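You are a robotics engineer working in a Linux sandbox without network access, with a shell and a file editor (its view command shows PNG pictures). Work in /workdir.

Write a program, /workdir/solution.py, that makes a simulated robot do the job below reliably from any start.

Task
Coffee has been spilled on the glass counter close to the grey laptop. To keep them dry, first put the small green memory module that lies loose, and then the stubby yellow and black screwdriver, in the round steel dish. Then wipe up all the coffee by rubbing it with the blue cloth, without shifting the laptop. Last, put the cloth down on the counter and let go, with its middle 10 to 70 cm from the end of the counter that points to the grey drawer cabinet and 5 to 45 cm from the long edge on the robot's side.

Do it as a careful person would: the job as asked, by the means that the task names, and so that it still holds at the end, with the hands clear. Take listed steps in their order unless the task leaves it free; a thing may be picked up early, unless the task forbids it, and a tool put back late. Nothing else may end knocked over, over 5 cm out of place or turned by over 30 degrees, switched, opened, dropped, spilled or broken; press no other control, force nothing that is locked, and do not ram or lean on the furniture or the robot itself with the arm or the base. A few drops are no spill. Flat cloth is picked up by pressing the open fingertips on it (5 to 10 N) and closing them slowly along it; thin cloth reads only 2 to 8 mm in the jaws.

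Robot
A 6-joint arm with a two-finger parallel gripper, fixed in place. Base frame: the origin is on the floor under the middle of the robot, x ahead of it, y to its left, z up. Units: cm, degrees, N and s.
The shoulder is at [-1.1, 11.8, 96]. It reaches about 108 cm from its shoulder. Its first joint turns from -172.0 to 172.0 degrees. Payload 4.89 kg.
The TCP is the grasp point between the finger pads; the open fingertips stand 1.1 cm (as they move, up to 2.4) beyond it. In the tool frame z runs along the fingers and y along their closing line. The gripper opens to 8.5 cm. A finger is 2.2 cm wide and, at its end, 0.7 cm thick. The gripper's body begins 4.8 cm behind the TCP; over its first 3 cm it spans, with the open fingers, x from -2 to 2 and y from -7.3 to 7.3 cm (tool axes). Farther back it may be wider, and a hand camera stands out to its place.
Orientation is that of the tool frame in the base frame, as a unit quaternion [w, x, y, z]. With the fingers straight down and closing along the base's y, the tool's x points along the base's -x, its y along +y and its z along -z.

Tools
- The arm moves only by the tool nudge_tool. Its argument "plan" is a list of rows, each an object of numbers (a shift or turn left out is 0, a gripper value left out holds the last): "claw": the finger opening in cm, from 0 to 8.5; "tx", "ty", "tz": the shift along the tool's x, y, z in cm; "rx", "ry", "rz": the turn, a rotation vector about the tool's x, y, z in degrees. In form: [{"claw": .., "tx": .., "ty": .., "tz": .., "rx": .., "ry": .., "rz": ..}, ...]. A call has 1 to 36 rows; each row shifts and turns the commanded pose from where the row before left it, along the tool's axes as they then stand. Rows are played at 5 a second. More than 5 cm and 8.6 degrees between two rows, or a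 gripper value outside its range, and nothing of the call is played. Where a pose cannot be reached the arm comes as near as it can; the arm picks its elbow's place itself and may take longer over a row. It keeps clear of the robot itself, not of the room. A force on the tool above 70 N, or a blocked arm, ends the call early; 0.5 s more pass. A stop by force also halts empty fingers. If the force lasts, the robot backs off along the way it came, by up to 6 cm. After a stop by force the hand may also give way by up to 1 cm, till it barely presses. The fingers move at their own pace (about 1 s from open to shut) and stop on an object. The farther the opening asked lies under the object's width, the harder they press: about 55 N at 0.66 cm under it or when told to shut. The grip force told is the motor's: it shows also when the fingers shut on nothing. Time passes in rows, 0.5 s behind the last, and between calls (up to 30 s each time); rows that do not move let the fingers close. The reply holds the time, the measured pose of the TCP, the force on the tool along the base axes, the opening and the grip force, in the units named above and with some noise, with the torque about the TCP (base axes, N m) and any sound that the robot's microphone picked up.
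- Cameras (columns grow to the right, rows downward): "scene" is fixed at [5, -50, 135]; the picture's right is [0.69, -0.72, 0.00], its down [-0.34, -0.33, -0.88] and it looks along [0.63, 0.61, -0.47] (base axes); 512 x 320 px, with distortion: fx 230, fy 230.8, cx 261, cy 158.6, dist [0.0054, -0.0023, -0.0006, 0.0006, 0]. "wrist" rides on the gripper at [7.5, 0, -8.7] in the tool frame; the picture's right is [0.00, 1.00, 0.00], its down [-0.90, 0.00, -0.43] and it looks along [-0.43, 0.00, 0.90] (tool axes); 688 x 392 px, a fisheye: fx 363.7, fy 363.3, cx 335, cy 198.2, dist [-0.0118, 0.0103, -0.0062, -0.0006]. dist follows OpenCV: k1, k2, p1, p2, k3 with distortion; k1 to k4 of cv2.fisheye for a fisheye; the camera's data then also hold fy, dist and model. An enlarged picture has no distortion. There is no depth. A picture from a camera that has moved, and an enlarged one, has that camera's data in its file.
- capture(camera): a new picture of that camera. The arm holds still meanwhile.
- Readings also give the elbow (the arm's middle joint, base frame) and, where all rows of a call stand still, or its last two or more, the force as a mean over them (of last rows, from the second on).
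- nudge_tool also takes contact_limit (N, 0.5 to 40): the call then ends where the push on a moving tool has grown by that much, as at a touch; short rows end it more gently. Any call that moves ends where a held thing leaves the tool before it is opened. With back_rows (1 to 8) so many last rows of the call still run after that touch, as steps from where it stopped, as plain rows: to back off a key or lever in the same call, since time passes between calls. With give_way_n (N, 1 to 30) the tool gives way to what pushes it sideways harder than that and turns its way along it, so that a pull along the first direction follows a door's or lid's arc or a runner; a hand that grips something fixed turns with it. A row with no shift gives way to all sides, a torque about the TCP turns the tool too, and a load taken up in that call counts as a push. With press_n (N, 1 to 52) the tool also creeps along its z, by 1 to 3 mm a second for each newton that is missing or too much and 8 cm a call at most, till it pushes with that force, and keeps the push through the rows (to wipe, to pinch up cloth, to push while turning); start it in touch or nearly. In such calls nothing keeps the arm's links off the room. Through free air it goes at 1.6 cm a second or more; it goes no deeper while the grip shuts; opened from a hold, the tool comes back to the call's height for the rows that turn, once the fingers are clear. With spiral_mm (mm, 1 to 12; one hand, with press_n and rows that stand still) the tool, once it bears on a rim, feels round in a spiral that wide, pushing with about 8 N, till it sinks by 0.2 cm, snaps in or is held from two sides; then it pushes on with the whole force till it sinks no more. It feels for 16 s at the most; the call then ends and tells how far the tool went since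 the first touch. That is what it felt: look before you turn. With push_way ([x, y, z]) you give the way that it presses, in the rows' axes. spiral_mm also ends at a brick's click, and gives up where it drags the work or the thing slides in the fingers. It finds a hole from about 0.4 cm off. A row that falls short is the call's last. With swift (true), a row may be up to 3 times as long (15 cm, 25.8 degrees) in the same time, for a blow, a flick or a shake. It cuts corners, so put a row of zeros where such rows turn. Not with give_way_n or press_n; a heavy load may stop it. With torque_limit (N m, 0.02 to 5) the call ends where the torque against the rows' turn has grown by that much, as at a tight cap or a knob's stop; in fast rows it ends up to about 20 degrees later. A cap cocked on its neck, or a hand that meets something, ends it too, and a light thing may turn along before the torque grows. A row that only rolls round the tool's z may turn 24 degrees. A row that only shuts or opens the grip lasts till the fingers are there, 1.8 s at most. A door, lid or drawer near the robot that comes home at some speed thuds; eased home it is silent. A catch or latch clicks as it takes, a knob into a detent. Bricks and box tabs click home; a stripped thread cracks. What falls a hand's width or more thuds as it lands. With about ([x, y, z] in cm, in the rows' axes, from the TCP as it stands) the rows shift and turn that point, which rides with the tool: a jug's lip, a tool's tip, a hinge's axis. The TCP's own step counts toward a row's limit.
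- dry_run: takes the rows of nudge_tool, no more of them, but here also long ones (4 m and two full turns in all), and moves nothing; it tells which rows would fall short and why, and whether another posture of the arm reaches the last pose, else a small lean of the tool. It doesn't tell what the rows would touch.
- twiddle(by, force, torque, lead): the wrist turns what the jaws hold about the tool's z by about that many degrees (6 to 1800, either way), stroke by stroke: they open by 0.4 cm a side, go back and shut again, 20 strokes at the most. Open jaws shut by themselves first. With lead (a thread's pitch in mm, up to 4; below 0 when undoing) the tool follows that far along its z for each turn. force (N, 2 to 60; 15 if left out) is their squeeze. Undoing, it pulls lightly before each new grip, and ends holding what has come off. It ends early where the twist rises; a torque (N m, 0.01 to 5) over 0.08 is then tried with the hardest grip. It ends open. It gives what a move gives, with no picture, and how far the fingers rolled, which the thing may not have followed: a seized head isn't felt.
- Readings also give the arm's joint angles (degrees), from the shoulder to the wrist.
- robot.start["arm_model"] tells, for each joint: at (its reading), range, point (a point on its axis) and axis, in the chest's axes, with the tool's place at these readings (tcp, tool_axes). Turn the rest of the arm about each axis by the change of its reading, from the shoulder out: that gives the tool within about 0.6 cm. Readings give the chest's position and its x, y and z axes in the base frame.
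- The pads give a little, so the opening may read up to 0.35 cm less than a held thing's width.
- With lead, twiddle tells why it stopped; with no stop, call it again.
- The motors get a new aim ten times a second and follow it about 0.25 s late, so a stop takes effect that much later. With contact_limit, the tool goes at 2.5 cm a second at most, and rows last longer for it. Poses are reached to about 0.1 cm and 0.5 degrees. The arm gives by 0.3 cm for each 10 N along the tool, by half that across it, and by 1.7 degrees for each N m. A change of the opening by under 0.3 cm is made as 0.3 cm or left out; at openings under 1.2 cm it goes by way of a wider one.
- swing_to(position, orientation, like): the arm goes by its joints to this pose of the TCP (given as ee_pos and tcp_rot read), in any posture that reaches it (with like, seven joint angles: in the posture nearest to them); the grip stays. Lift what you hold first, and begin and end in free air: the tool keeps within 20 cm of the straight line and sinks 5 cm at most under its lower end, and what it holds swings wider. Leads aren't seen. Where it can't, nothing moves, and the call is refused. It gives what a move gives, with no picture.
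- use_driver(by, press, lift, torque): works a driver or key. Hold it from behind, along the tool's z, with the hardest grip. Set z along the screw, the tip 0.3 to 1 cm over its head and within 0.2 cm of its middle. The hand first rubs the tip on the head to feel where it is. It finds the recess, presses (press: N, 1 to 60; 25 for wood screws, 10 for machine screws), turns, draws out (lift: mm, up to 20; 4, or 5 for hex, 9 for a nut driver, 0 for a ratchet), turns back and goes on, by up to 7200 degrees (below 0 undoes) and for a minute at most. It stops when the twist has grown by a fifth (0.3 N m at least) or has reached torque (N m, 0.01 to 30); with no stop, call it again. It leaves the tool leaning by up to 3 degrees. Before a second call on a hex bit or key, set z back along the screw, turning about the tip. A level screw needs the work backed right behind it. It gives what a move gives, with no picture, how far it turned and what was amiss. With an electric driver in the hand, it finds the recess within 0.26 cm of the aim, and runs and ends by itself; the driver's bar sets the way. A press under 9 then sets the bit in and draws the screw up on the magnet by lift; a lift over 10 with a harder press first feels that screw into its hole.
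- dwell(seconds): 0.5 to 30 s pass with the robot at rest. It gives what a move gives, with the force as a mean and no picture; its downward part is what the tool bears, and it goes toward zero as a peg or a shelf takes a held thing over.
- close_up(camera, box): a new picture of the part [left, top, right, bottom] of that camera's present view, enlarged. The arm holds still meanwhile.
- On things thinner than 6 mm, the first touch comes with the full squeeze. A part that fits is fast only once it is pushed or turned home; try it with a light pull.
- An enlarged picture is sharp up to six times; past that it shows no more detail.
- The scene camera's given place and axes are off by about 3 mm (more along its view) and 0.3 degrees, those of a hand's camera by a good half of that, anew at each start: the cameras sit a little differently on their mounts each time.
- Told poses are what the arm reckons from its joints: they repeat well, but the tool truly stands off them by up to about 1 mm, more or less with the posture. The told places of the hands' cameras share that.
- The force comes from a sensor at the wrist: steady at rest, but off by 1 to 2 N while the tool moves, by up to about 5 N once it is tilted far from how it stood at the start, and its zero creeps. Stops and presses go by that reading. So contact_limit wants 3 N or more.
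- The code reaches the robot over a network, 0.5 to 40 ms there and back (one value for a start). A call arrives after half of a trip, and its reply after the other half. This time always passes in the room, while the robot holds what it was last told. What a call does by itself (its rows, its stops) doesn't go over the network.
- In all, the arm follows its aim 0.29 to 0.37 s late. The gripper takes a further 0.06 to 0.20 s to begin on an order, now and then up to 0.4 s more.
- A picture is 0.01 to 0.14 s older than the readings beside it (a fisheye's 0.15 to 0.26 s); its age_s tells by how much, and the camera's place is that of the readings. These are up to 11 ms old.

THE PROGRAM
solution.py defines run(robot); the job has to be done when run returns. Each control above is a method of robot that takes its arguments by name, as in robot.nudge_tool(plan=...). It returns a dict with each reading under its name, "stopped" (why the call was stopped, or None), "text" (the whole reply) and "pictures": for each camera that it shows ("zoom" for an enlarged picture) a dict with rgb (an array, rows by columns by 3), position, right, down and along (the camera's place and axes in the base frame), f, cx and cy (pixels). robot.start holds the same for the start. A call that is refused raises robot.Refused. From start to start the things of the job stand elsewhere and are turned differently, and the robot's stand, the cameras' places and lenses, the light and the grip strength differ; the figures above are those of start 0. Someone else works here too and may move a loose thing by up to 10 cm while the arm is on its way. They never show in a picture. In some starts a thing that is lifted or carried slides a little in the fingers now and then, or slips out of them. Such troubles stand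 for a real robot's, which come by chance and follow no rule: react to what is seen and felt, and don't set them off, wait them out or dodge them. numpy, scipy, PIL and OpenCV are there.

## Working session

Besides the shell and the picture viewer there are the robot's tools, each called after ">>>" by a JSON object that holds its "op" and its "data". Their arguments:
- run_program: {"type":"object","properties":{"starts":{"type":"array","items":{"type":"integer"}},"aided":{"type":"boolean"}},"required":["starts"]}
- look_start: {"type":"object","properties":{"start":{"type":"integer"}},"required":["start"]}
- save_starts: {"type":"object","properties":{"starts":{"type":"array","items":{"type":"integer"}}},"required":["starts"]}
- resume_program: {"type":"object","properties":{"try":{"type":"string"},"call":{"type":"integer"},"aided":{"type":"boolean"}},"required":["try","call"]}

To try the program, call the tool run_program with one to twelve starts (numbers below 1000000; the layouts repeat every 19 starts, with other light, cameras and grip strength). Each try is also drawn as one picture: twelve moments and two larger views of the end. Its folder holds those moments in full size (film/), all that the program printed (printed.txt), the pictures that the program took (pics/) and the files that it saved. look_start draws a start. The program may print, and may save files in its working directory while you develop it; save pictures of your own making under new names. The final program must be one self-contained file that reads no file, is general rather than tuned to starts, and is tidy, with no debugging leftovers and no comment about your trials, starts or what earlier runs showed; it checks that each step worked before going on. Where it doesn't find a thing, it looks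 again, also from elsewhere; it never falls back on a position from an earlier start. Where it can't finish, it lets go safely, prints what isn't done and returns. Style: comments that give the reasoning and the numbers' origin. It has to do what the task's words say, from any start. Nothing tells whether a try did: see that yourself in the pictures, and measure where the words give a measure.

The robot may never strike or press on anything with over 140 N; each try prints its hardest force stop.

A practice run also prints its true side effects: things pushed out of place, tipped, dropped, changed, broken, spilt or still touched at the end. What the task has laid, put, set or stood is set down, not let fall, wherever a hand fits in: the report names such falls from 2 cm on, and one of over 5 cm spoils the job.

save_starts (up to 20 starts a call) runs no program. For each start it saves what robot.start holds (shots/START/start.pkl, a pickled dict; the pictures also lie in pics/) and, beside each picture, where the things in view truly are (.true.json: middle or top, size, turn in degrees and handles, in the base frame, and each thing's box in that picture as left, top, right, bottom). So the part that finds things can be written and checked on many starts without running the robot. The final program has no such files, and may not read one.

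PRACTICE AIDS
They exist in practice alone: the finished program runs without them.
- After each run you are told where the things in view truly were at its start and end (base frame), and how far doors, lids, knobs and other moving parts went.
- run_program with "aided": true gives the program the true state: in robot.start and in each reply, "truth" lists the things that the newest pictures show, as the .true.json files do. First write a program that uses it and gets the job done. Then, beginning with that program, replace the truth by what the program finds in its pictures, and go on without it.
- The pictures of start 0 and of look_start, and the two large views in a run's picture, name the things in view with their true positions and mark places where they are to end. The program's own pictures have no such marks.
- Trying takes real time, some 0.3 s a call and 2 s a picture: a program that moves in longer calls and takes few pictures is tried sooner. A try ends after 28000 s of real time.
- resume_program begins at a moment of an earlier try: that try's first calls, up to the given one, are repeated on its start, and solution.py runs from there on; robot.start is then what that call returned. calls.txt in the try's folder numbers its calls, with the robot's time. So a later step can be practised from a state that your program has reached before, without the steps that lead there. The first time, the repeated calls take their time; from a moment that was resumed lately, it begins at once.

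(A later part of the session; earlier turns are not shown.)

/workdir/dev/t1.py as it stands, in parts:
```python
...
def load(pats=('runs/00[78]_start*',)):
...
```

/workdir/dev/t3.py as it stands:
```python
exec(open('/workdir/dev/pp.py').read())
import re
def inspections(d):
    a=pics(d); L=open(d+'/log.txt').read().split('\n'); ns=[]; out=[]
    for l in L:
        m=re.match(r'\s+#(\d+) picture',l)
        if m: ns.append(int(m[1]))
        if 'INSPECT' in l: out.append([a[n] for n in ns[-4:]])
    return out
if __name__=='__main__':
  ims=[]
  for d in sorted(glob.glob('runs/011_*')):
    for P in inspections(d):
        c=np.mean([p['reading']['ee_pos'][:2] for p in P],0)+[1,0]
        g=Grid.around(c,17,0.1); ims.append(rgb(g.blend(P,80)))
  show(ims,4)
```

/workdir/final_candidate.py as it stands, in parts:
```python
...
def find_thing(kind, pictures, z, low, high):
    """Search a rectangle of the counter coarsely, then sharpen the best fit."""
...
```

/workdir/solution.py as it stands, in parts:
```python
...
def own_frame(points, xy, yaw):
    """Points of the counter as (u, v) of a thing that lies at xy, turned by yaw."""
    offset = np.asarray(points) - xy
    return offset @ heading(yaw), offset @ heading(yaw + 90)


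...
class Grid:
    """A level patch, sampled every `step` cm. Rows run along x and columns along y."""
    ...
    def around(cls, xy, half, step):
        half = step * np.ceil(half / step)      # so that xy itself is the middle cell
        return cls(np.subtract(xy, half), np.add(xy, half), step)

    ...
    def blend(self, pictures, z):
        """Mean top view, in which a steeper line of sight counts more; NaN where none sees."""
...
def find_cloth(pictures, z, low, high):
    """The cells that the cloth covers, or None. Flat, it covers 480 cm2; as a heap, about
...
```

```bash
cd /workdir; sed -n 800,1183p solution.py
```

```text
        arm = self.arm
        grip, pose = self.choose_grasp(kind)
        arm.move(backed(pose, 10), backed(pose, 6), claw=grip.opening)
        # A last look, lined up as for the grip, trims the aim and shows if it has been moved.
        before = self.things[kind]
        found = find_pose(kind, [self.picture()], self.z, before, (1.5, 1.5, 0, 12, 0, 0), 600)
        if found.score < GOOD_MATCH:
            return None
        self.things[kind] = found
        pose = self.grasp_pose(kind, grip, pose.angles + [found.yaw - before.yaw, 0, 0])
        arm.move(backed(pose, 5))

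        # The fingertips come forward as they close, so the hand stands back by that much.
        stand_back = tip_length(grip.width) - tip_length(grip.opening) + 0.03
        touched = arm.feel(backed(pose, stand_back + kind.tip_gap))
        height = arm.pose.position[2] - pose.position[2]
        if height < kind.tip_limit:
            if touched:
                arm.move(backed(arm.pose, stand_back))
            arm.set_claw(grip.width - 0.5)      # 30 to 40 N
            if arm.grips(grip.width, 0.45):
                if touched and kind is MODULE and not found.rise:
                    self.z += height      # a touch tells the glass's height better than pictures
                self.homes.setdefault(kind, (found.xy, pose.angles))
                points = underside(kind, found, self.z) - arm.pose.position
                return Hold(kind, grip, orientation(arm.now).inv().apply(points))
            arm.set_claw(grip.opening)
        self.failures.append((grip, found.xy))
        arm.move(backed(arm.pose, 6), step=1.5)
        return None

    def draw_out(self, kind):
        """Slide the thing out from under the dish's overhanging wall, or lifting would shift that."""
        found = self.things[kind]
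        tucked = DISH_RIM + 0.7 - distance_from(kind, found, self.dish.xy)      # 0.7: camera error, twice
        if tucked > 0:
            away = heading(bearing(found.xy - self.dish.xy))
            self.arm.move(shifted(self.arm.pose, [*tucked * away, 0.2]), step=1.0)

    def held_points(self):
        return orientation(self.arm.now).apply(self.hold.points) + self.arm.pose.position

    def still_held(self):
        return self.arm.grips(self.hold.grip.width, 0.6)

    def carrying_pose(self, xy, angles):
        """The pose that has the held thing over xy, just above the height of the rim."""
        points = rotation(angles).apply(self.hold.points)
        return pose_at(xy - points[0, :2], self.z + CARRY_GAP - points[:, 2].min(), angles)

    def choose_place(self):
        """Where in the dish the thing and the opening fingers keep clear of the wall. The module
        goes to one side, so that the screwdriver can lie next to it instead of on it."""
        hold = self.hold
        outward, _ = self.arm.outward(self.dish.xy)
        _, lean, roll = self.arm.pose.angles
        spots = Grid.around(self.dish.xy, 4.0, 0.25).xy.reshape(-1, 2)
        options = []
        for off in range(-75, 76, 15):
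            turn = rotation((outward + off, lean, roll))
            origin = turn.apply(hold.points[0])[:2]
            body = spots[:, None] + turn.apply(hold.points)[:, :2] - origin
            tips = spots[:, None] + turn.apply(fingertips(hold.grip.width + 1.0))[:, :2] - origin
            room = DISH_FLOOR - np.linalg.norm(np.hstack([body, tips]) - self.dish.xy, axis=-1).max(1)
            # Room to the wall counts most, up to twice the camera's error of 0.35 cm.
            if hold.kind is MODULE:
                aside = np.abs((spots - self.dish.xy) @ heading(outward + off + 90 + hold.grip.turn))
                merit = 4 * np.minimum(room, 0.7) + aside
            else:
                apart = distance_from(MODULE, self.things[MODULE], body).min(1)
                merit = 4 * np.minimum(room, 0.7) + 2 * np.minimum(apart, 0.8) + 0.3 * room
            options.append((merit.max() - abs(off) / 60, spots[np.argmax(merit)], off))
        _, xy, off = max(options, key=lambda option: option[0])
        for tilt in range(0, 28, 3):      # the fingers tip outward no more than reach demands
            angles = np.array([outward + off, lean, roll]) + [0, *tilt * heading(-off)]
            if self.arm.reaches(self.carrying_pose(xy, angles)):
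                return xy, angles
        raise Trouble("the dish is out of reach")

    def route(self, start, end):
        """A turning point on the way. The things are to stay dry and whole, so they are carried
        neither over the coffee, nor over the laptop, nor along the counter's edge. The margins
        are about a thing's length; 87 cm is the arm's reach at this height."""
        corners = Grid(np.minimum(start, end) - 18, np.maximum(start, end) + 18, 2.0).xy.reshape(-1, 2)
        farthest = max(self.arm.outward(start)[1], self.arm.outward(end)[1], 87.0)
        corners = corners[np.linalg.norm(corners - self.arm.axis[:2], axis=1) < farthest]
        shares = np.linspace(0, 1, 25)[:, None, None]
        cost = 0.0
        for anchor in (start, end):
            points = anchor + shares * (corners - anchor)
            wet, _ = cKDTree(self.coffee).query(points)
            laptop = box_distance(points, self.laptop.xy, self.laptop.yaw, LAPTOP_SIZE)
            risk = (3 * np.maximum(8 - wet, 0) ** 2 + np.maximum(5 - laptop, 0) ** 2
                    + np.maximum(10 - self.on_counter(points), 0) ** 2)
            cost = cost + np.linalg.norm(corners - anchor, axis=1) * (1 + 0.1 * risk.mean(0))
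        return corners[np.argmin(cost)]

    def carry(self, xy, angles):
        """Lift the held thing over the height of the rim and take it to xy. True if still held."""
        arm = self.arm
        missing = self.z + CARRY_GAP - self.held_points()[:, 2].min()
        if missing > 0.3:
            arm.move(backed(arm.pose, missing), step=1.0)
        if self.still_held():
            here, start = self.held_points()[0, :2], arm.pose.angles
            corner = self.route(here, xy) if np.linalg.norm(xy - here) > 12 else (here + xy) / 2
            legs = np.linalg.norm([corner - here, xy - corner], axis=1) + 1e-6
            arm.move(self.carrying_pose(corner, start + legs[0] / legs.sum() * (angles - start)),
                     self.carrying_pose(xy, angles), step=2.0)
        return self.still_held()

    def lower(self):
        """Feel the held thing down. Returns how high over the glass it met something."""
        self.arm.feel(shifted(self.arm.pose, [0, 0, self.z - 0.7 - self.held_points()[:, 2].min()]))
        return self.held_points()[:, 2].min() - self.z

    def release(self):
        """Open the fingers a little, as the dish is narrow, and draw them back."""
        arm, kind = self.arm, self.hold.kind
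        self.things[kind] = self.things[kind]._replace(xy=self.held_points()[0, :2])
        arm.set_claw(self.hold.grip.width + 1.0)
        self.hold = None
        arm.move(backed(arm.pose, 7), step=1.5)

    def put_back(self):
        """Set the held thing down where it first lay, which is known to be flat and free."""
        if self.carry(*self.homes[self.hold.kind]):
            self.lower()
        self.release()

    def place(self):
        """Take the held thing to the dish and set it down on the floor of it."""
        arm = self.arm
        for _ in range(4):
            if not self.carry(*self.choose_place()):
                return self.release()
            # The dish may have been moved since it was seen, and the module with it. Load and
            # fingers hide half of its outline, so a weaker fit will do where it is expected.
            found = find_dish([self.picture()], self.z, self.dish.xy - SEARCH, self.dish.xy + SEARCH)
            moved = found.xy - self.dish.xy
            as_expected = np.linalg.norm(moved) < 1.2      # within the error of two views
            if found.score < (0.75 if as_expected else 1.0) * GOOD_DISH:
                break
            self.dish = found
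            if self.hold.kind is SCREWDRIVER:
                self.things[MODULE] = self.things[MODULE]._replace(xy=self.things[MODULE].xy + moved)
            if not as_expected:
                continue
            arm.move(shifted(arm.pose, [*moved, 0]))
            if not self.still_held():
                return self.release()
            over_floor = self.lower() - DISH_FLOOR_HEIGHT      # 0.4 cm where it rests on the module
            if abs(over_floor) < 0.7 or not self.still_held():
                return self.release()
            if over_floor > 0:      # it met the wall: its long end may point the other way
                points = self.hold.points
                self.hold = self.hold._replace(points=points[0] + (points - points[0]) * [-1, -1, 1])
        self.put_back()      # a wider search is made with empty hands
        self.locate_dish()

    def put_in_dish(self, kind):
        """Look, pick and place, until a look shows the thing in the dish."""
        for _ in range(2 * TRIES):
            if self.is_in_dish(kind):
                return
            self.hold = self.pick(kind)
            if self.hold and self.things[kind].rise:
                self.put_back()      # it is held askew, and would drop into the dish at one end
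            elif self.hold:
                self.draw_out(kind)
                self.place()
            self.rise(LOOK_HEIGHT)
        if not self.is_in_dish(kind):
            raise Trouble(f"the {kind.name} did not stay in the fingers or in the dish")

    # ------------------------------------------------------------------------- the cloth
    def locate_cloth(self):
        """The cloth's middle. From 28 cm up it is in view even if it was moved by 10 cm."""
        last = self.cloth.mean(0)
        self.arm.set_claw(8.5)
        cells = find_cloth(self.views(last, 28, -10, ((0, -7), (0, 7))), self.z, last - 30, last + 30)
        if cells is None:
            cells = find_cloth(self.survey(), self.z, *AREA)
        if cells is None:
            raise Trouble("the cloth was not found")
        self.cloth = cells
        return cells.mean(0)

    def holds_cloth(self):
        """A fold of cloth reads 0.2 to 0.8 cm, several folds more; empty jaws read 0."""
        return self.arm.grips(1.1, 1.0)

    def pinch_pose(self):
        """Open fingertips on the cloth, as near to its middle as the dish and laptop allow."""
        middle = self.locate_cloth()
        # The open hand spans 7 cm to either side.
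        cost = np.linalg.norm(self.cloth - middle, axis=1) + 5 * np.maximum(7 - self.clearance(self.cloth), 0)
        xy = self.cloth[np.argmin(cost)]
        # The jaws close across a long heap; on a square cloth any way will do.
        variances, axes = np.linalg.eigh(np.cov(self.cloth.T))
        outward, _ = self.arm.outward(xy)
        off = wrap(2 * (bearing(axes[:, 1]) - outward)) / 2 if variances[1] > 2 * variances[0] else 0.0
        return pose_at(xy, self.z + tip_length(8.5), (outward + off, 0, 0))

    def gather(self):
        """Close the fingers slowly along the glass, pressing on it. True if they hold cloth."""
        arm = self.arm
        for _ in range(TRIES):      # a fold that gives way in the jaws ends a call early
            # Below 1.2 cm the jaws cannot take small steps, so the last one goes all the way.
            openings = [*np.arange(arm.now["gripper_width"], 1.3, -0.35), 0.0, 0.0]
            # The hand rises as the fingertips come forward.
            rows = [{"claw": float(new), "tz": tip_length(old) - tip_length(new)}
                    for old, new in zip(openings, openings[1:])]
            if arm.play([STILL] * 5 + rows + [STILL] * 5, press_n=PRESS):
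                break
        if arm.now["grasp_force"] < 25:      # the jaws stopped on a fold that has since flattened
            arm.set_claw(arm.now["gripper_width"] + 0.3)
            arm.set_claw(0.0)
        return self.holds_cloth()

    def pinch(self):
        """Pinch the cloth up. True if it then hangs from the fingers."""
        arm = self.arm
        pose = self.pinch_pose()
        arm.move(backed(pose, 15), backed(pose, 5), step=3.0)
        if not arm.feel(backed(pose, -0.8)) or arm.pose.position[2] > pose.position[2] + 1.5:
            return False
        # The cloth may have been moved while the arm was on its way: is it still where it was?
        grid = Grid.around(pose.position[:2], 20, 0.4)
        colours, seen = grid.view(self.picture(), self.z + 0.3)
        expected = seen & (cKDTree(self.cloth).query(grid.xy)[0] < grid.step)
        if (is_blue(colours) & expected).sum() < 0.6 * expected.sum() or not self.gather():
            return False
        arm.move(pose_at(pose.position, self.z + CLOTH_LIFT, pose.angles), step=1.5)
        return self.holds_cloth()

    def take_cloth(self):
        for _ in range(TRIES):
            if self.pinch():
                return
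            self.release_cloth()
        raise Trouble("the cloth could not be pinched up")

    def bring_down(self, xy, yaw):
        """Carry the hanging cloth to xy and lower it until the fingertips bear on the glass.
        True if it is still held."""
        arm = self.arm
        pose = pose_at(xy, self.z + tip_length(0.0), (yaw, 0, 0))
        self.rise(CLOTH_LIFT)
        if self.holds_cloth() and arm.move(pose_at(xy, self.z + CLOTH_LIFT, pose.angles), step=2.5):
            arm.play([STILL] * 4)      # it stops swinging
            if arm.move(backed(pose, 2.2), step=1.2):
                arm.feel(backed(pose, -0.8))
        return self.holds_cloth()

    def release_cloth(self):
        """Ease off the glass, so that the opening fingers do not drag the cloth, and go up."""
        arm = self.arm
        self.cloth = arm.pose.position[None, :2]
        arm.move(backed(arm.pose, 0.6))
        arm.set_claw(max(arm.now["gripper_width"], 5.0))
        self.rise(LOOK_HEIGHT)

    def lay_down(self):
        """Set the held cloth down at its place, let go, and see that it lies within the limits."""
        for _ in range(TRIES):
            set_down = self.bring_down(self.cloth_place, self.arm.outward(self.cloth_place)[0])
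            self.release_cloth()
            middle = own_frame(self.locate_cloth(), self.corner.xy, self.corner.yaw)
            margin = np.min([np.subtract(middle, CLOTH_GOAL[0]), np.subtract(CLOTH_GOAL[1], middle)])
            if set_down and margin > 4:      # for the doubt in the corner's place and a heap's middle
                return
            self.take_cloth()
        raise Trouble("the cloth did not come to lie at its place")

    # ------------------------------------------------------------------------ the coffee
    def inspect(self):
        """All cells round the spill that show coffee, or None. The four views lie 8 to 10 cm
        apart, so that what is under the glass shifts by 3 cm or more between them."""
        middle = self.coffee.mean(0)
        pictures = self.views(middle, 20, -10, ((-5, -5), (-5, 5), (3, 5), (3, -5)))
        dish = find_dish(pictures, self.z, self.dish.xy - SEARCH, self.dish.xy + SEARCH)
        if dish.score > GOOD_DISH:
            self.dish = dish
        # The cloth smears coffee no farther than 8 cm; the filters need a border beyond that.
        grid = Grid.around(middle, np.abs(self.coffee - middle).max() + 12, 0.1)
        allowed = (self.clearance(grid.xy) > 1) & (cKDTree(self.coffee).query(grid.xy)[0] < 8)
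        parts = [finder(pictures, self.z, grid, allowed) for finder in (find_coffee, find_traces)]
        parts = [cells for cells in parts if cells is not None]
        return np.vstack(parts) if parts else None

    def strokes(self, cells, yaw):
        """A zigzag over the wet cells and 2 cm round them, in lines 1.8 cm apart, which is
        less than a fingertip is wide. It stays 3 cm off the dish and the laptop."""
        hull = cv2.convexHull(cells.astype(np.float32))
        middle = cells.mean(0)
        span = np.linalg.norm(cells - middle, axis=1).max() + 2
        points = []
        for line, v in enumerate(np.arange(-span, span, 1.8)):
            row = middle + v * heading(yaw + 90) + np.arange(-span, span, 0.5)[:, None] * heading(yaw)
            depth = np.array([cv2.pointPolygonTest(hull, tuple(map(float, point)), True) for point in row])
            row = row[(depth > -2) & (self.clearance(row) > 3)]
            points += list(row[::-1] if line % 2 else row)
        if not points:
            raise Trouble("there is no room for the fingers where the coffee is")
        return np.array(points)

    def rub(self, points):
        """Press the cloth on the glass and draw it through the points from their nearer end,
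        1 cm a row. True if that went to its end with the cloth in the fingers."""
        arm = self.arm
        first, last = np.linalg.norm(points[[0, -1]] - arm.pose.position[:2], axis=1)
        path = np.vstack([arm.pose.position[:2], points if first < last else points[::-1]])
        travelled = np.concatenate([[0], np.cumsum(np.linalg.norm(np.diff(path, axis=0), axis=1))])
        marks = np.linspace(0, travelled[-1], int(travelled[-1]) + 2)
        path = np.stack([np.interp(marks, travelled, coordinate) for coordinate in path.T], -1)
        steps = orientation(arm.now).inv().apply(np.pad(np.diff(path, axis=0), ((0, 0), (0, 1))))
        rows = [{"tx": float(x), "ty": float(y)} for x, y, _ in steps]
        return arm.play([STILL] * 3 + rows, press_n=PRESS) and self.holds_cloth()

    def wipe(self, cells):
        """Take the cloth and rub the wet cells three times over, each time another way: the
        first pass takes up the puddle, the others the film that it leaves."""
        # The cloth spreads up to 10 cm as it lands, and must not come down in the dish.
        middle = cells.mean(0)
        spots = Grid.around(middle, 12, 0.5).xy.reshape(-1, 2)
        landing = spots[np.argmin(np.linalg.norm(spots - middle, axis=1)
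                                  + 3 * np.maximum(10 - self.clearance(spots), 0))]
        # The hand is slimmest across its closing line: that side faces the dish.
        outward, _ = self.arm.outward(middle)
        yaw = outward + wrap(2 * (bearing(self.dish.xy - middle) - outward)) / 2
        paths = [self.strokes(cells, yaw + turn) for turn in (0, 90, 45)] + [landing[None]]
        for _ in range(TRIES):      # after a slip it goes on with the pass that was cut short
            self.take_cloth()
            if self.bring_down(landing, yaw):
                while paths and self.rub(paths[0]):
                    paths.pop(0)
                if not paths:
                    return
            self.release_cloth()
        raise Trouble("the cloth did not stay in the fingers")

    def wipe_up(self):
        """Wipe, lay the cloth down, which frees the camera, and look; again while coffee shows."""
        wet = self.inspect()
        for _ in range(3):
            self.wipe(self.coffee if wet is None else np.vstack([self.coffee, wet]))
            self.lay_down()
            wet = self.inspect()
            if wet is None:
                return
        raise Trouble("some coffee still shows after three wipes")

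    # --------------------------------------------------------------------------- the end
    def check_dish(self):
        """A last look at both things; one that is no longer in the dish is put back in."""
        for kind in (MODULE, SCREWDRIVER):
            self.put_in_dish(kind)

    def let_go(self):
        """Set down whatever is in the fingers, and draw the hand clear."""
        if self.hold:
            self.put_back()
        elif self.holds_cloth():
            self.bring_down(self.cloth_place, self.arm.outward(self.cloth_place)[0])
            self.release_cloth()
        self.rise(LOOK_HEIGHT)


def run(robot):
    job = Job(robot)
    steps = [("find the things", job.get_bearings),
             ("put the memory module in the dish", partial(job.put_in_dish, MODULE)),
             ("put the screwdriver in the dish", partial(job.put_in_dish, SCREWDRIVER)),
             ("wipe up the coffee and put the cloth down", job.wipe_up),
             ("see that both things are still in the dish", job.check_dish)]
    for index, (_, step) in enumerate(steps):
        try:
            step()
        except (Trouble, robot.Refused) as trouble:
            print(f"Stopped: {trouble}. Not done: {'; '.join(name for name, _ in steps[index:])}.")
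            job.let_go()
            return
    print("Done: both things are in the dish, no coffee shows, and the cloth lies at its place.")
```

```bash
cd /workdir; cat runs/026_start61/pics/003_wrist.json; echo; ls runs/026_start61/pics/*wrist.png | xargs -n1 basename | tr '\n' ' '; echo; ls shots | tr '\n' ' '; echo; ls shots/$(ls shots | head -1) shots/$(ls shots | head -1)/pics; cat dev/t7.py
```

```text
{"position": [48.27, 48.05, 132.82], "right": [-0.0027, 1.0, 0.0003], "down": [0.9625, 0.0025, 0.2715], "along": [0.2715, 0.0011, -0.9625], "f": 363.7, "cx": 335.0, "cy": 198.2, "fy": 363.3, "dist": [-0.0118, 0.0103, -0.0062, -0.0006], "model": "fisheye", "age_s": 0.215}
000_wrist.png 003_wrist.png 006_wrist.png 008_wrist.png 010_wrist.png 013_wrist.png 017_wrist.png 021_wrist.png 039_wrist.png 042_wrist.png 056_wrist.png 059_wrist.png 072_wrist.png 082_wrist.png 085_wrist.png 088_wrist.png 092_wrist.png 095_wrist.png 104_wrist.png 113_wrist.png 116_wrist.png 119_wrist.png 121_wrist.png 123_wrist.png 126_wrist.png 128_wrist.png 131_wrist.png 133_wrist.png 137_wrist.png 176_wrist.png 178_wrist.png 180_wrist.png 182_wrist.png 185_wrist.png 187_wrist.png 190_wrist.png 193_wrist.png 195_wrist.png 198_wrist.png 202_wrist.png 204_wrist.png 
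0 1 10 11 12 13 14 15 16 17 18 2 3 4 5 6 7 8 9 
shots/0:
pics
start.pkl

shots/0/pics:
000_scene.json
000_scene.png
000_scene.true.json
000_wrist.json
000_wrist.png
000_wrist.true.json
# before/after top views of the spill
exec(open('/workdir/dev/t3.py').read().split("if __name__")[0])
ims=[]
for d in sorted(glob.glob(sys.argv[1])):
    I=inspections(d)
    for P in (I[0],I[-1]):
        c=np.mean([p['reading']['ee_pos'][:2] for p in P],0)+[1,0]
        g=Grid.around(c,15,0.1); im=np.clip(np.nan_to_num(rgb(g.blend(P,80))),0,255).astype(np.uint8).copy()
        cv2.putText(im,d.split('_')[-1],(3,14),0,0.5,(255,255,0),1); ims.append(im)
show(ims,4)
```

>>> {"op": "save_starts", "data": {"starts": [50,51,52,53,54,55,56,57,58,59,60,61]}}

```text
shots/50: start.pkl, pics/000_scene.true.json, pics/000_wrist.true.json
shots/51: start.pkl, pics/000_scene.true.json, pics/000_wrist.true.json
shots/52: start.pkl, pics/000_scene.true.json, pics/000_wrist.true.json
shots/53: start.pkl, pics/000_scene.true.json, pics/000_wrist.true.json
shots/54: start.pkl, pics/000_scene.true.json, pics/000_wrist.true.json
shots/55: start.pkl, pics/000_scene.true.json, pics/000_wrist.true.json
shots/56: start.pkl, pics/000_scene.true.json, pics/000_wrist.true.json
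shots/57: start.pkl, pics/000_scene.true.json, pics/000_wrist.true.json
shots/58: start.pkl, pics/000_scene.true.json, pics/000_wrist.true.json
shots/59: start.pkl, pics/000_scene.true.json, pics/000_wrist.true.json
shots/60: start.pkl, pics/000_scene.true.json, pics/000_wrist.true.json
shots/61: start.pkl, pics/000_scene.true.json, pics/000_wrist.true.json
```

```bash
cd /workdir; python3 - <<'E'
import json
for s in (50,61):
    t=json.load(open(f'shots/{s}/pics/000_scene.true.json'))
    print(type(t), list(t)[:5] if isinstance(t,dict) else '')
    L=t if isinstance(t,list) else t.get('things',t)
    for x in L:
        n=x['name'] if isinstance(x,dict) else x
        if any(k in n for k in ('cloth','coffee','counter','spill','goal','cabinet')): print(s,x)
E
```

```text
<class 'dict'> ['time_s', 'things']
50 {'name': 'cleaning cloth', 'centre': [74.2, 43.8, 80.1], 'corners': [[85.4, 33.6, 80.1], [84.4, 55.3, 80.2], [62.4, 54.4, 80.1], [63.4, 32.7, 80.2]], 'top_z': 80.2, 'own_corners': [[62.4, 54.4, 80.1], [63.4, 32.7, 80.2], [85.4, 33.6, 80.1], [84.4, 55.3, 80.2]], 'lies_open': 1.0, 'box': [100, 142, 184, 211]}
50 {'name': 'left counter top', 'top': [75.0, 46.0, 80.0], 'size': [68.0, 44.0], 'yaw': -90.0}
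<class 'dict'> ['time_s', 'things']
61 {'name': 'cleaning cloth', 'centre': [64.2, 53.8, 80.1], 'corners': [[75.4, 43.6, 80.1], [74.4, 65.3, 80.2], [52.4, 64.4, 80.1], [53.4, 42.7, 80.2]], 'top_z': 80.2, 'own_corners': [[52.4, 64.4, 80.1], [53.4, 42.7, 80.2], [75.4, 43.6, 80.1], [74.4, 65.3, 80.2]], 'lies_open': 1.0, 'box': [184, 86, 241, 114]}
61 {'name': 'left counter top', 'top': [65.0, 56.0, 80.0], 'size': [68.0, 44.0], 'yaw': -90.0}
```

```bash
cd /workdir; cat > dev/verify_final.py <<'E'
import sys, glob, json, numpy as np, cv2
sys.path.insert(0,'/workdir')
import solution as S
def load(f):
    p=json.load(open(f[:-4]+'.json'))
    for k in ('position','right','down','along'): p[k]=np.array(p[k])
    p['rgb']=cv2.imread(f)[...,::-1].copy()
    p['log']=np.log(p['rgb'].astype(np.float32)+6)
    free=np.ones(p['rgb'].shape[:2],np.uint8); free[245:,:]=0
    p['free']=free
    return p
def rgb(l): return np.clip(np.nan_to_num(np.exp(l)-6),0,255).astype(np.uint8)
tiles=[]
for d in sorted(glob.glob(sys.argv[1])):
    s=d.split('start')[-1]
    P=[load(f) for f in sorted(glob.glob(d+'/pics/*_wrist.png'))]
    T=json.load(open(f'/workdir/shots/{s}/pics/000_scene.true.json'))['things']
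    top=[t for t in T if t['name']=='left counter top']
    cl=P[-12:-10]; c=np.mean([p['position'][:2] for p in cl],0)
    cells=S.find_cloth(cl,80,c-35,c+35); m=cells.mean(0)
    if top:
        t=top[0]; u,v=S.own_frame(m,np.array(t['top'][:2]),t['yaw'])
        print(s,'cloth',m.round(1),'from end %.1f from edge %.1f'%(u+t['size'][0]/2,v+t['size'][1]/2),t['yaw'])
    else: print(s,'cloth',m.round(1),'no counter top in truth')
    row=[]
    for I in (P[-19:-15],P[-10:-6]):
        c=np.mean([p['position'][:2]+p['along'][:2]/-p['along'][2]*(p['position'][2]-80) for p in I],0)
        g=S.Grid.around(c,16,0.15); im=rgb(g.blend(I,80)).copy(); cv2.putText(im,s,(3,14),0,0.5,(255,255,0),1); row.append(im)
    g=S.Grid.around(m,16,0.15); row.append(rgb(g.blend(cl,81)))
    tiles.append(np.hstack(row))
im=np.vstack([np.hstack(tiles[i:i+2]) for i in range(0,len(tiles),2)])
cv2.imwrite('/workdir/dev/verify_final.png',im[...,::-1]); print(im.shape)
E
python3 dev/verify_final.py 'runs/026_*'
```

```text
50 cloth [71.9 44.2] from end 35.8 from edge 18.9 -90.0
51 cloth [72.3 48.8] from end 36.2 from edge 19.3 -90.0
52 cloth [68.  48.3] from end 36.7 from edge 20.0 -90.0
53 cloth [69.  45.2] from end 34.8 from edge 21.0 -90.0
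54 cloth [68.2 48.9] from end 36.1 from edge 20.2 -90.0
55 cloth [72.6 42.7] from end 37.3 from edge 19.6 -90.0
56 cloth [63.1 43.9] from end 36.1 from edge 20.1 -90.0
57 cloth [72.5 42.4] from end 37.6 from edge 19.5 -90.0
58 cloth [67.4 47.8] from end 37.2 from edge 19.4 -90.0
59 cloth [62.5 48.8] from end 36.2 from edge 19.5 -90.0
60 cloth [71.3 45.5] from end 34.5 from edge 18.3 -90.0
61 cloth [62. 53.] from end 37.0 from edge 19.0 -90.0
(1290, 1290, 3)
```

View /workdir/dev/verify_final.png

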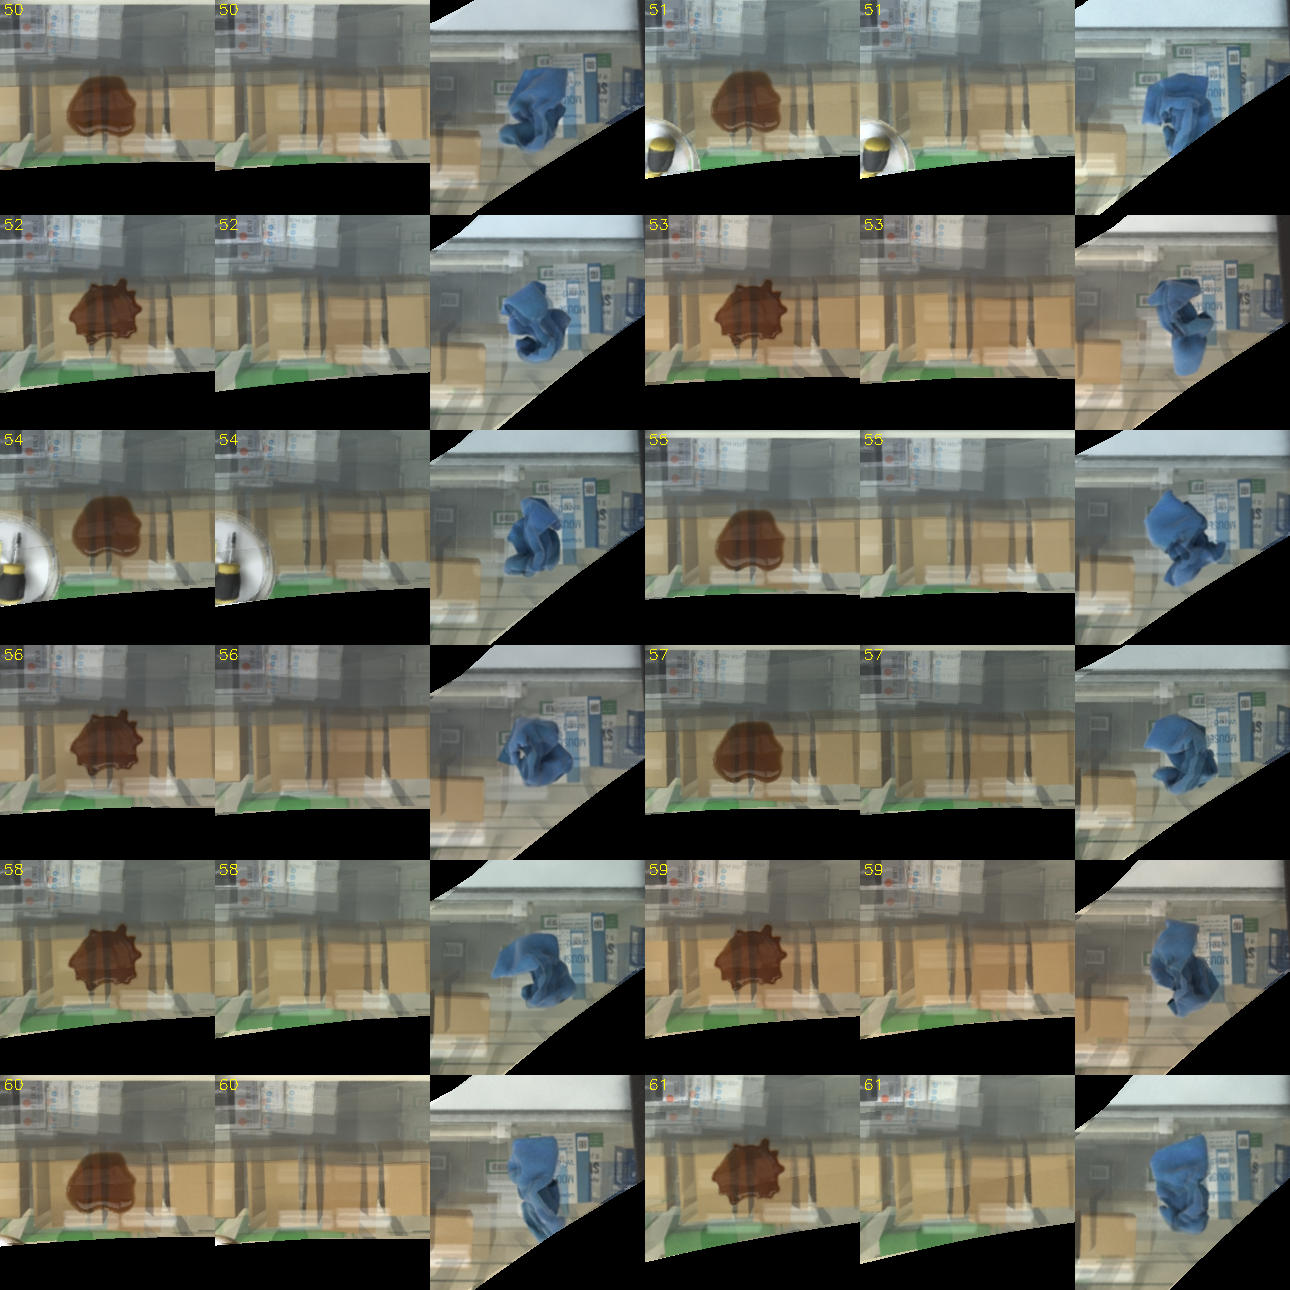

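```bash
cd /workdir; cat > dev/verify_picks.py <<'E'
exec(open('/workdir/dev/verify_final.py').read().split("tiles=[]")[0])
rows=[]
for s in (52,53,56,57,58,59,61):
    d=f'/workdir/runs/026_start{s}'
    F=sorted(glob.glob(d+'/pics/*_wrist.png'))[6:-25]
    row=[]
    for f in F:
        p=load(f); p['free'][:]=1
        c=p['position'][:2]+p['along'][:2]/-p['along'][2]*(p['position'][2]-80)
        r=[]
        for k in (S.MODULE,S.SCREWDRIVER):
            fd=S.find_thing(k,[p],80,c-18,c+18); r.append('%s %s yaw %4.0f %.2f'%(k.name[:6],fd.xy.round(1),fd.yaw,fd.score) if fd.score>0.66 else '-')
        print(s,f[-13:-10],'cam z %.0f'%p['position'][2],r)
E
python3 dev/verify_picks.py
```

```text
52 017 cam z 106 ['memory [51.7 22.4] yaw  -44 0.87', 'screwd [62.3 31.1] yaw -108 0.78']
52 021 cam z 97 ['-', 'screwd [61.5 31.5] yaw  -98 0.81']
52 026 cam z 106 ['memory [52.5 13.5] yaw  -40 0.88', 'screwd [62.3 31.1] yaw -108 0.77']
52 029 cam z 97 ['memory [52.6 13.8] yaw  -40 0.87', '-']
52 040 cam z 96 ['-', '-']
52 050 cam z 106 ['memory [ 91.8 -23.1] yaw  -14 0.86', '-']
52 054 cam z 106 ['memory [ 91.9 -22.7] yaw  -14 0.91', '-']
52 056 cam z 106 ['memory [ 91.7 -23.4] yaw  -14 0.85', '-']
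53 017 cam z 106 ['memory [87.3 14.1] yaw  -66 0.88', '-']
53 021 cam z 97 ['memory [87.6 14. ] yaw  -66 0.87', '-']
53 034 cam z 96 ['-', '-']
53 044 cam z 106 ['memory [ 90.3 -41.2] yaw  -28 0.79', '-']
53 048 cam z 106 ['memory [ 90.5 -40.9] yaw  -28 0.71', '-']
53 050 cam z 106 ['memory [ 90.2 -41.5] yaw  -28 0.86', '-']
53 054 cam z 106 ['-', 'screwd [52.4 -0.2] yaw -104 0.86']
53 058 cam z 97 ['-', 'screwd [58.8 -3.6] yaw -118 0.77']
56 017 cam z 106 ['memory [61.7 12.3] yaw -100 0.89', '-']
56 021 cam z 97 ['memory [61.6 12.3] yaw  -98 0.84', 'screwd [49.1 15.6] yaw -140 0.90']
56 038 cam z 106 ['memory [84.4  4.2] yaw -150 0.79', '-']
56 041 cam z 106 ['memory [84.4  4.2] yaw -150 0.72', '-']
56 044 cam z 106 ['memory [84.4  4.1] yaw -150 0.86', '-']
56 047 cam z 96 ['memory [84.5  4.2] yaw -150 0.83', '-']
56 059 cam z 95 ['-', '-']
56 069 cam z 106 ['memory [85.5 -4.4] yaw  -94 0.89', '-']
56 073 cam z 106 ['memory [85.5 -4.1] yaw  -94 0.90', '-']
56 075 cam z 106 ['memory [85.4 -4.7] yaw  -94 0.90', '-']
57 017 cam z 105 ['memory [61.6 27.5] yaw  -22 0.88', 'screwd [76.2 21.5] yaw  -82 0.70']
57 021 cam z 97 ['memory [61.7 27.6] yaw  -24 0.85', '-']
57 036 cam z 106 ['memory [61.5 27.5] yaw  -24 0.88', '-']
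57 040 cam z 97 ['memory [61.6 27.6] yaw  -24 0.85', '-']
57 051 cam z 96 ['-', '-']
57 061 cam z 106 ['memory [97.  -9.6] yaw   -8 0.86', '-']
57 065 cam z 106 ['memory [97.  -9.2] yaw   -8 0.90', '-']
57 067 cam z 106 ['memory [97.  -9.8] yaw   -8 0.73', '-']
57 071 cam z 106 ['-', 'screwd [58.1 -7.2] yaw   78 0.87']
57 075 cam z 97 ['-', 'screwd [ 44.1 -11.3] yaw -108 0.76']
58 017 cam z 106 ['memory [82.9 24.2] yaw    6 0.90', '-']
58 021 cam z 97 ['memory [82.9 24.2] yaw    6 0.88', '-']
58 034 cam z 106 ['memory [79.2 28.9] yaw   10 0.90', '-']
58 037 cam z 97 ['memory [79.3 29. ] yaw   10 0.88', '-']
58 048 cam z 96 ['-', '-']
58 058 cam z 106 ['memory [ 88.2 -26.1] yaw  -16 0.88', '-']
58 061 cam z 106 ['memory [ 88.4 -25.8] yaw  -16 0.90', '-']
58 064 cam z 106 ['memory [ 88.1 -26.5] yaw  -16 0.83', '-']
59 017 cam z 106 ['memory [54.9 29.6] yaw  124 0.84', 'screwd [65.1 29.5] yaw  -74 0.89']
59 021 cam z 97 ['memory [54.9 29.7] yaw  124 0.85', 'screwd [39.2 27.8] yaw  -56 0.78']
59 039 cam z 106 ['memory [54.1 17.8] yaw  158 0.86', 'screwd [63.3 28.5] yaw  -48 0.66']
59 042 cam z 97 ['memory [54.2 17.7] yaw  158 0.83', 'screwd [64.4 29.2] yaw  110 0.86']
59 053 cam z 96 ['-', '-']
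59 063 cam z 106 ['memory [ 80.6 -27.9] yaw  162 0.88', '-']
59 067 cam z 106 ['memory [ 80.7 -27.6] yaw  162 0.89', '-']
59 069 cam z 106 ['memory [ 80.5 -28.2] yaw  162 0.84', '-']
59 073 cam z 106 ['-', 'screwd [65.3 29.6] yaw  -72 0.90']
59 077 cam z 97 ['-', 'screwd [65.4 29.7] yaw  -70 0.81']
61 017 cam z 106 ['memory [60.5 38.4] yaw  -52 0.91', 'screwd [76.6 35.3] yaw   98 0.74']
61 021 cam z 97 ['memory [60.7 38.3] yaw  -52 0.88', 'screwd [67.3 38. ] yaw -112 0.75']
61 039 cam z 106 ['memory [59.5 36.5] yaw  -44 0.90', 'screwd [75.5 30. ] yaw   96 0.70']
61 042 cam z 97 ['memory [59.5 36.4] yaw  -46 0.88', 'screwd [65.7 37.2] yaw -108 0.75']
61 056 cam z 106 ['memory [57. 30.] yaw  -42 0.90', 'screwd [75.5 33. ] yaw   96 0.75']
61 059 cam z 97 ['memory [57.1 29.9] yaw  -42 0.89', 'screwd [63.1 31.4] yaw   58 0.67']
61 072 cam z 96 ['-', '-']
61 082 cam z 106 ['memory [ 80.8 -34.4] yaw  -22 0.89', '-']
61 085 cam z 106 ['memory [ 80.9 -34.1] yaw  -22 0.90', '-']
61 088 cam z 106 ['memory [ 80.7 -34.7] yaw  -24 0.73', '-']
```

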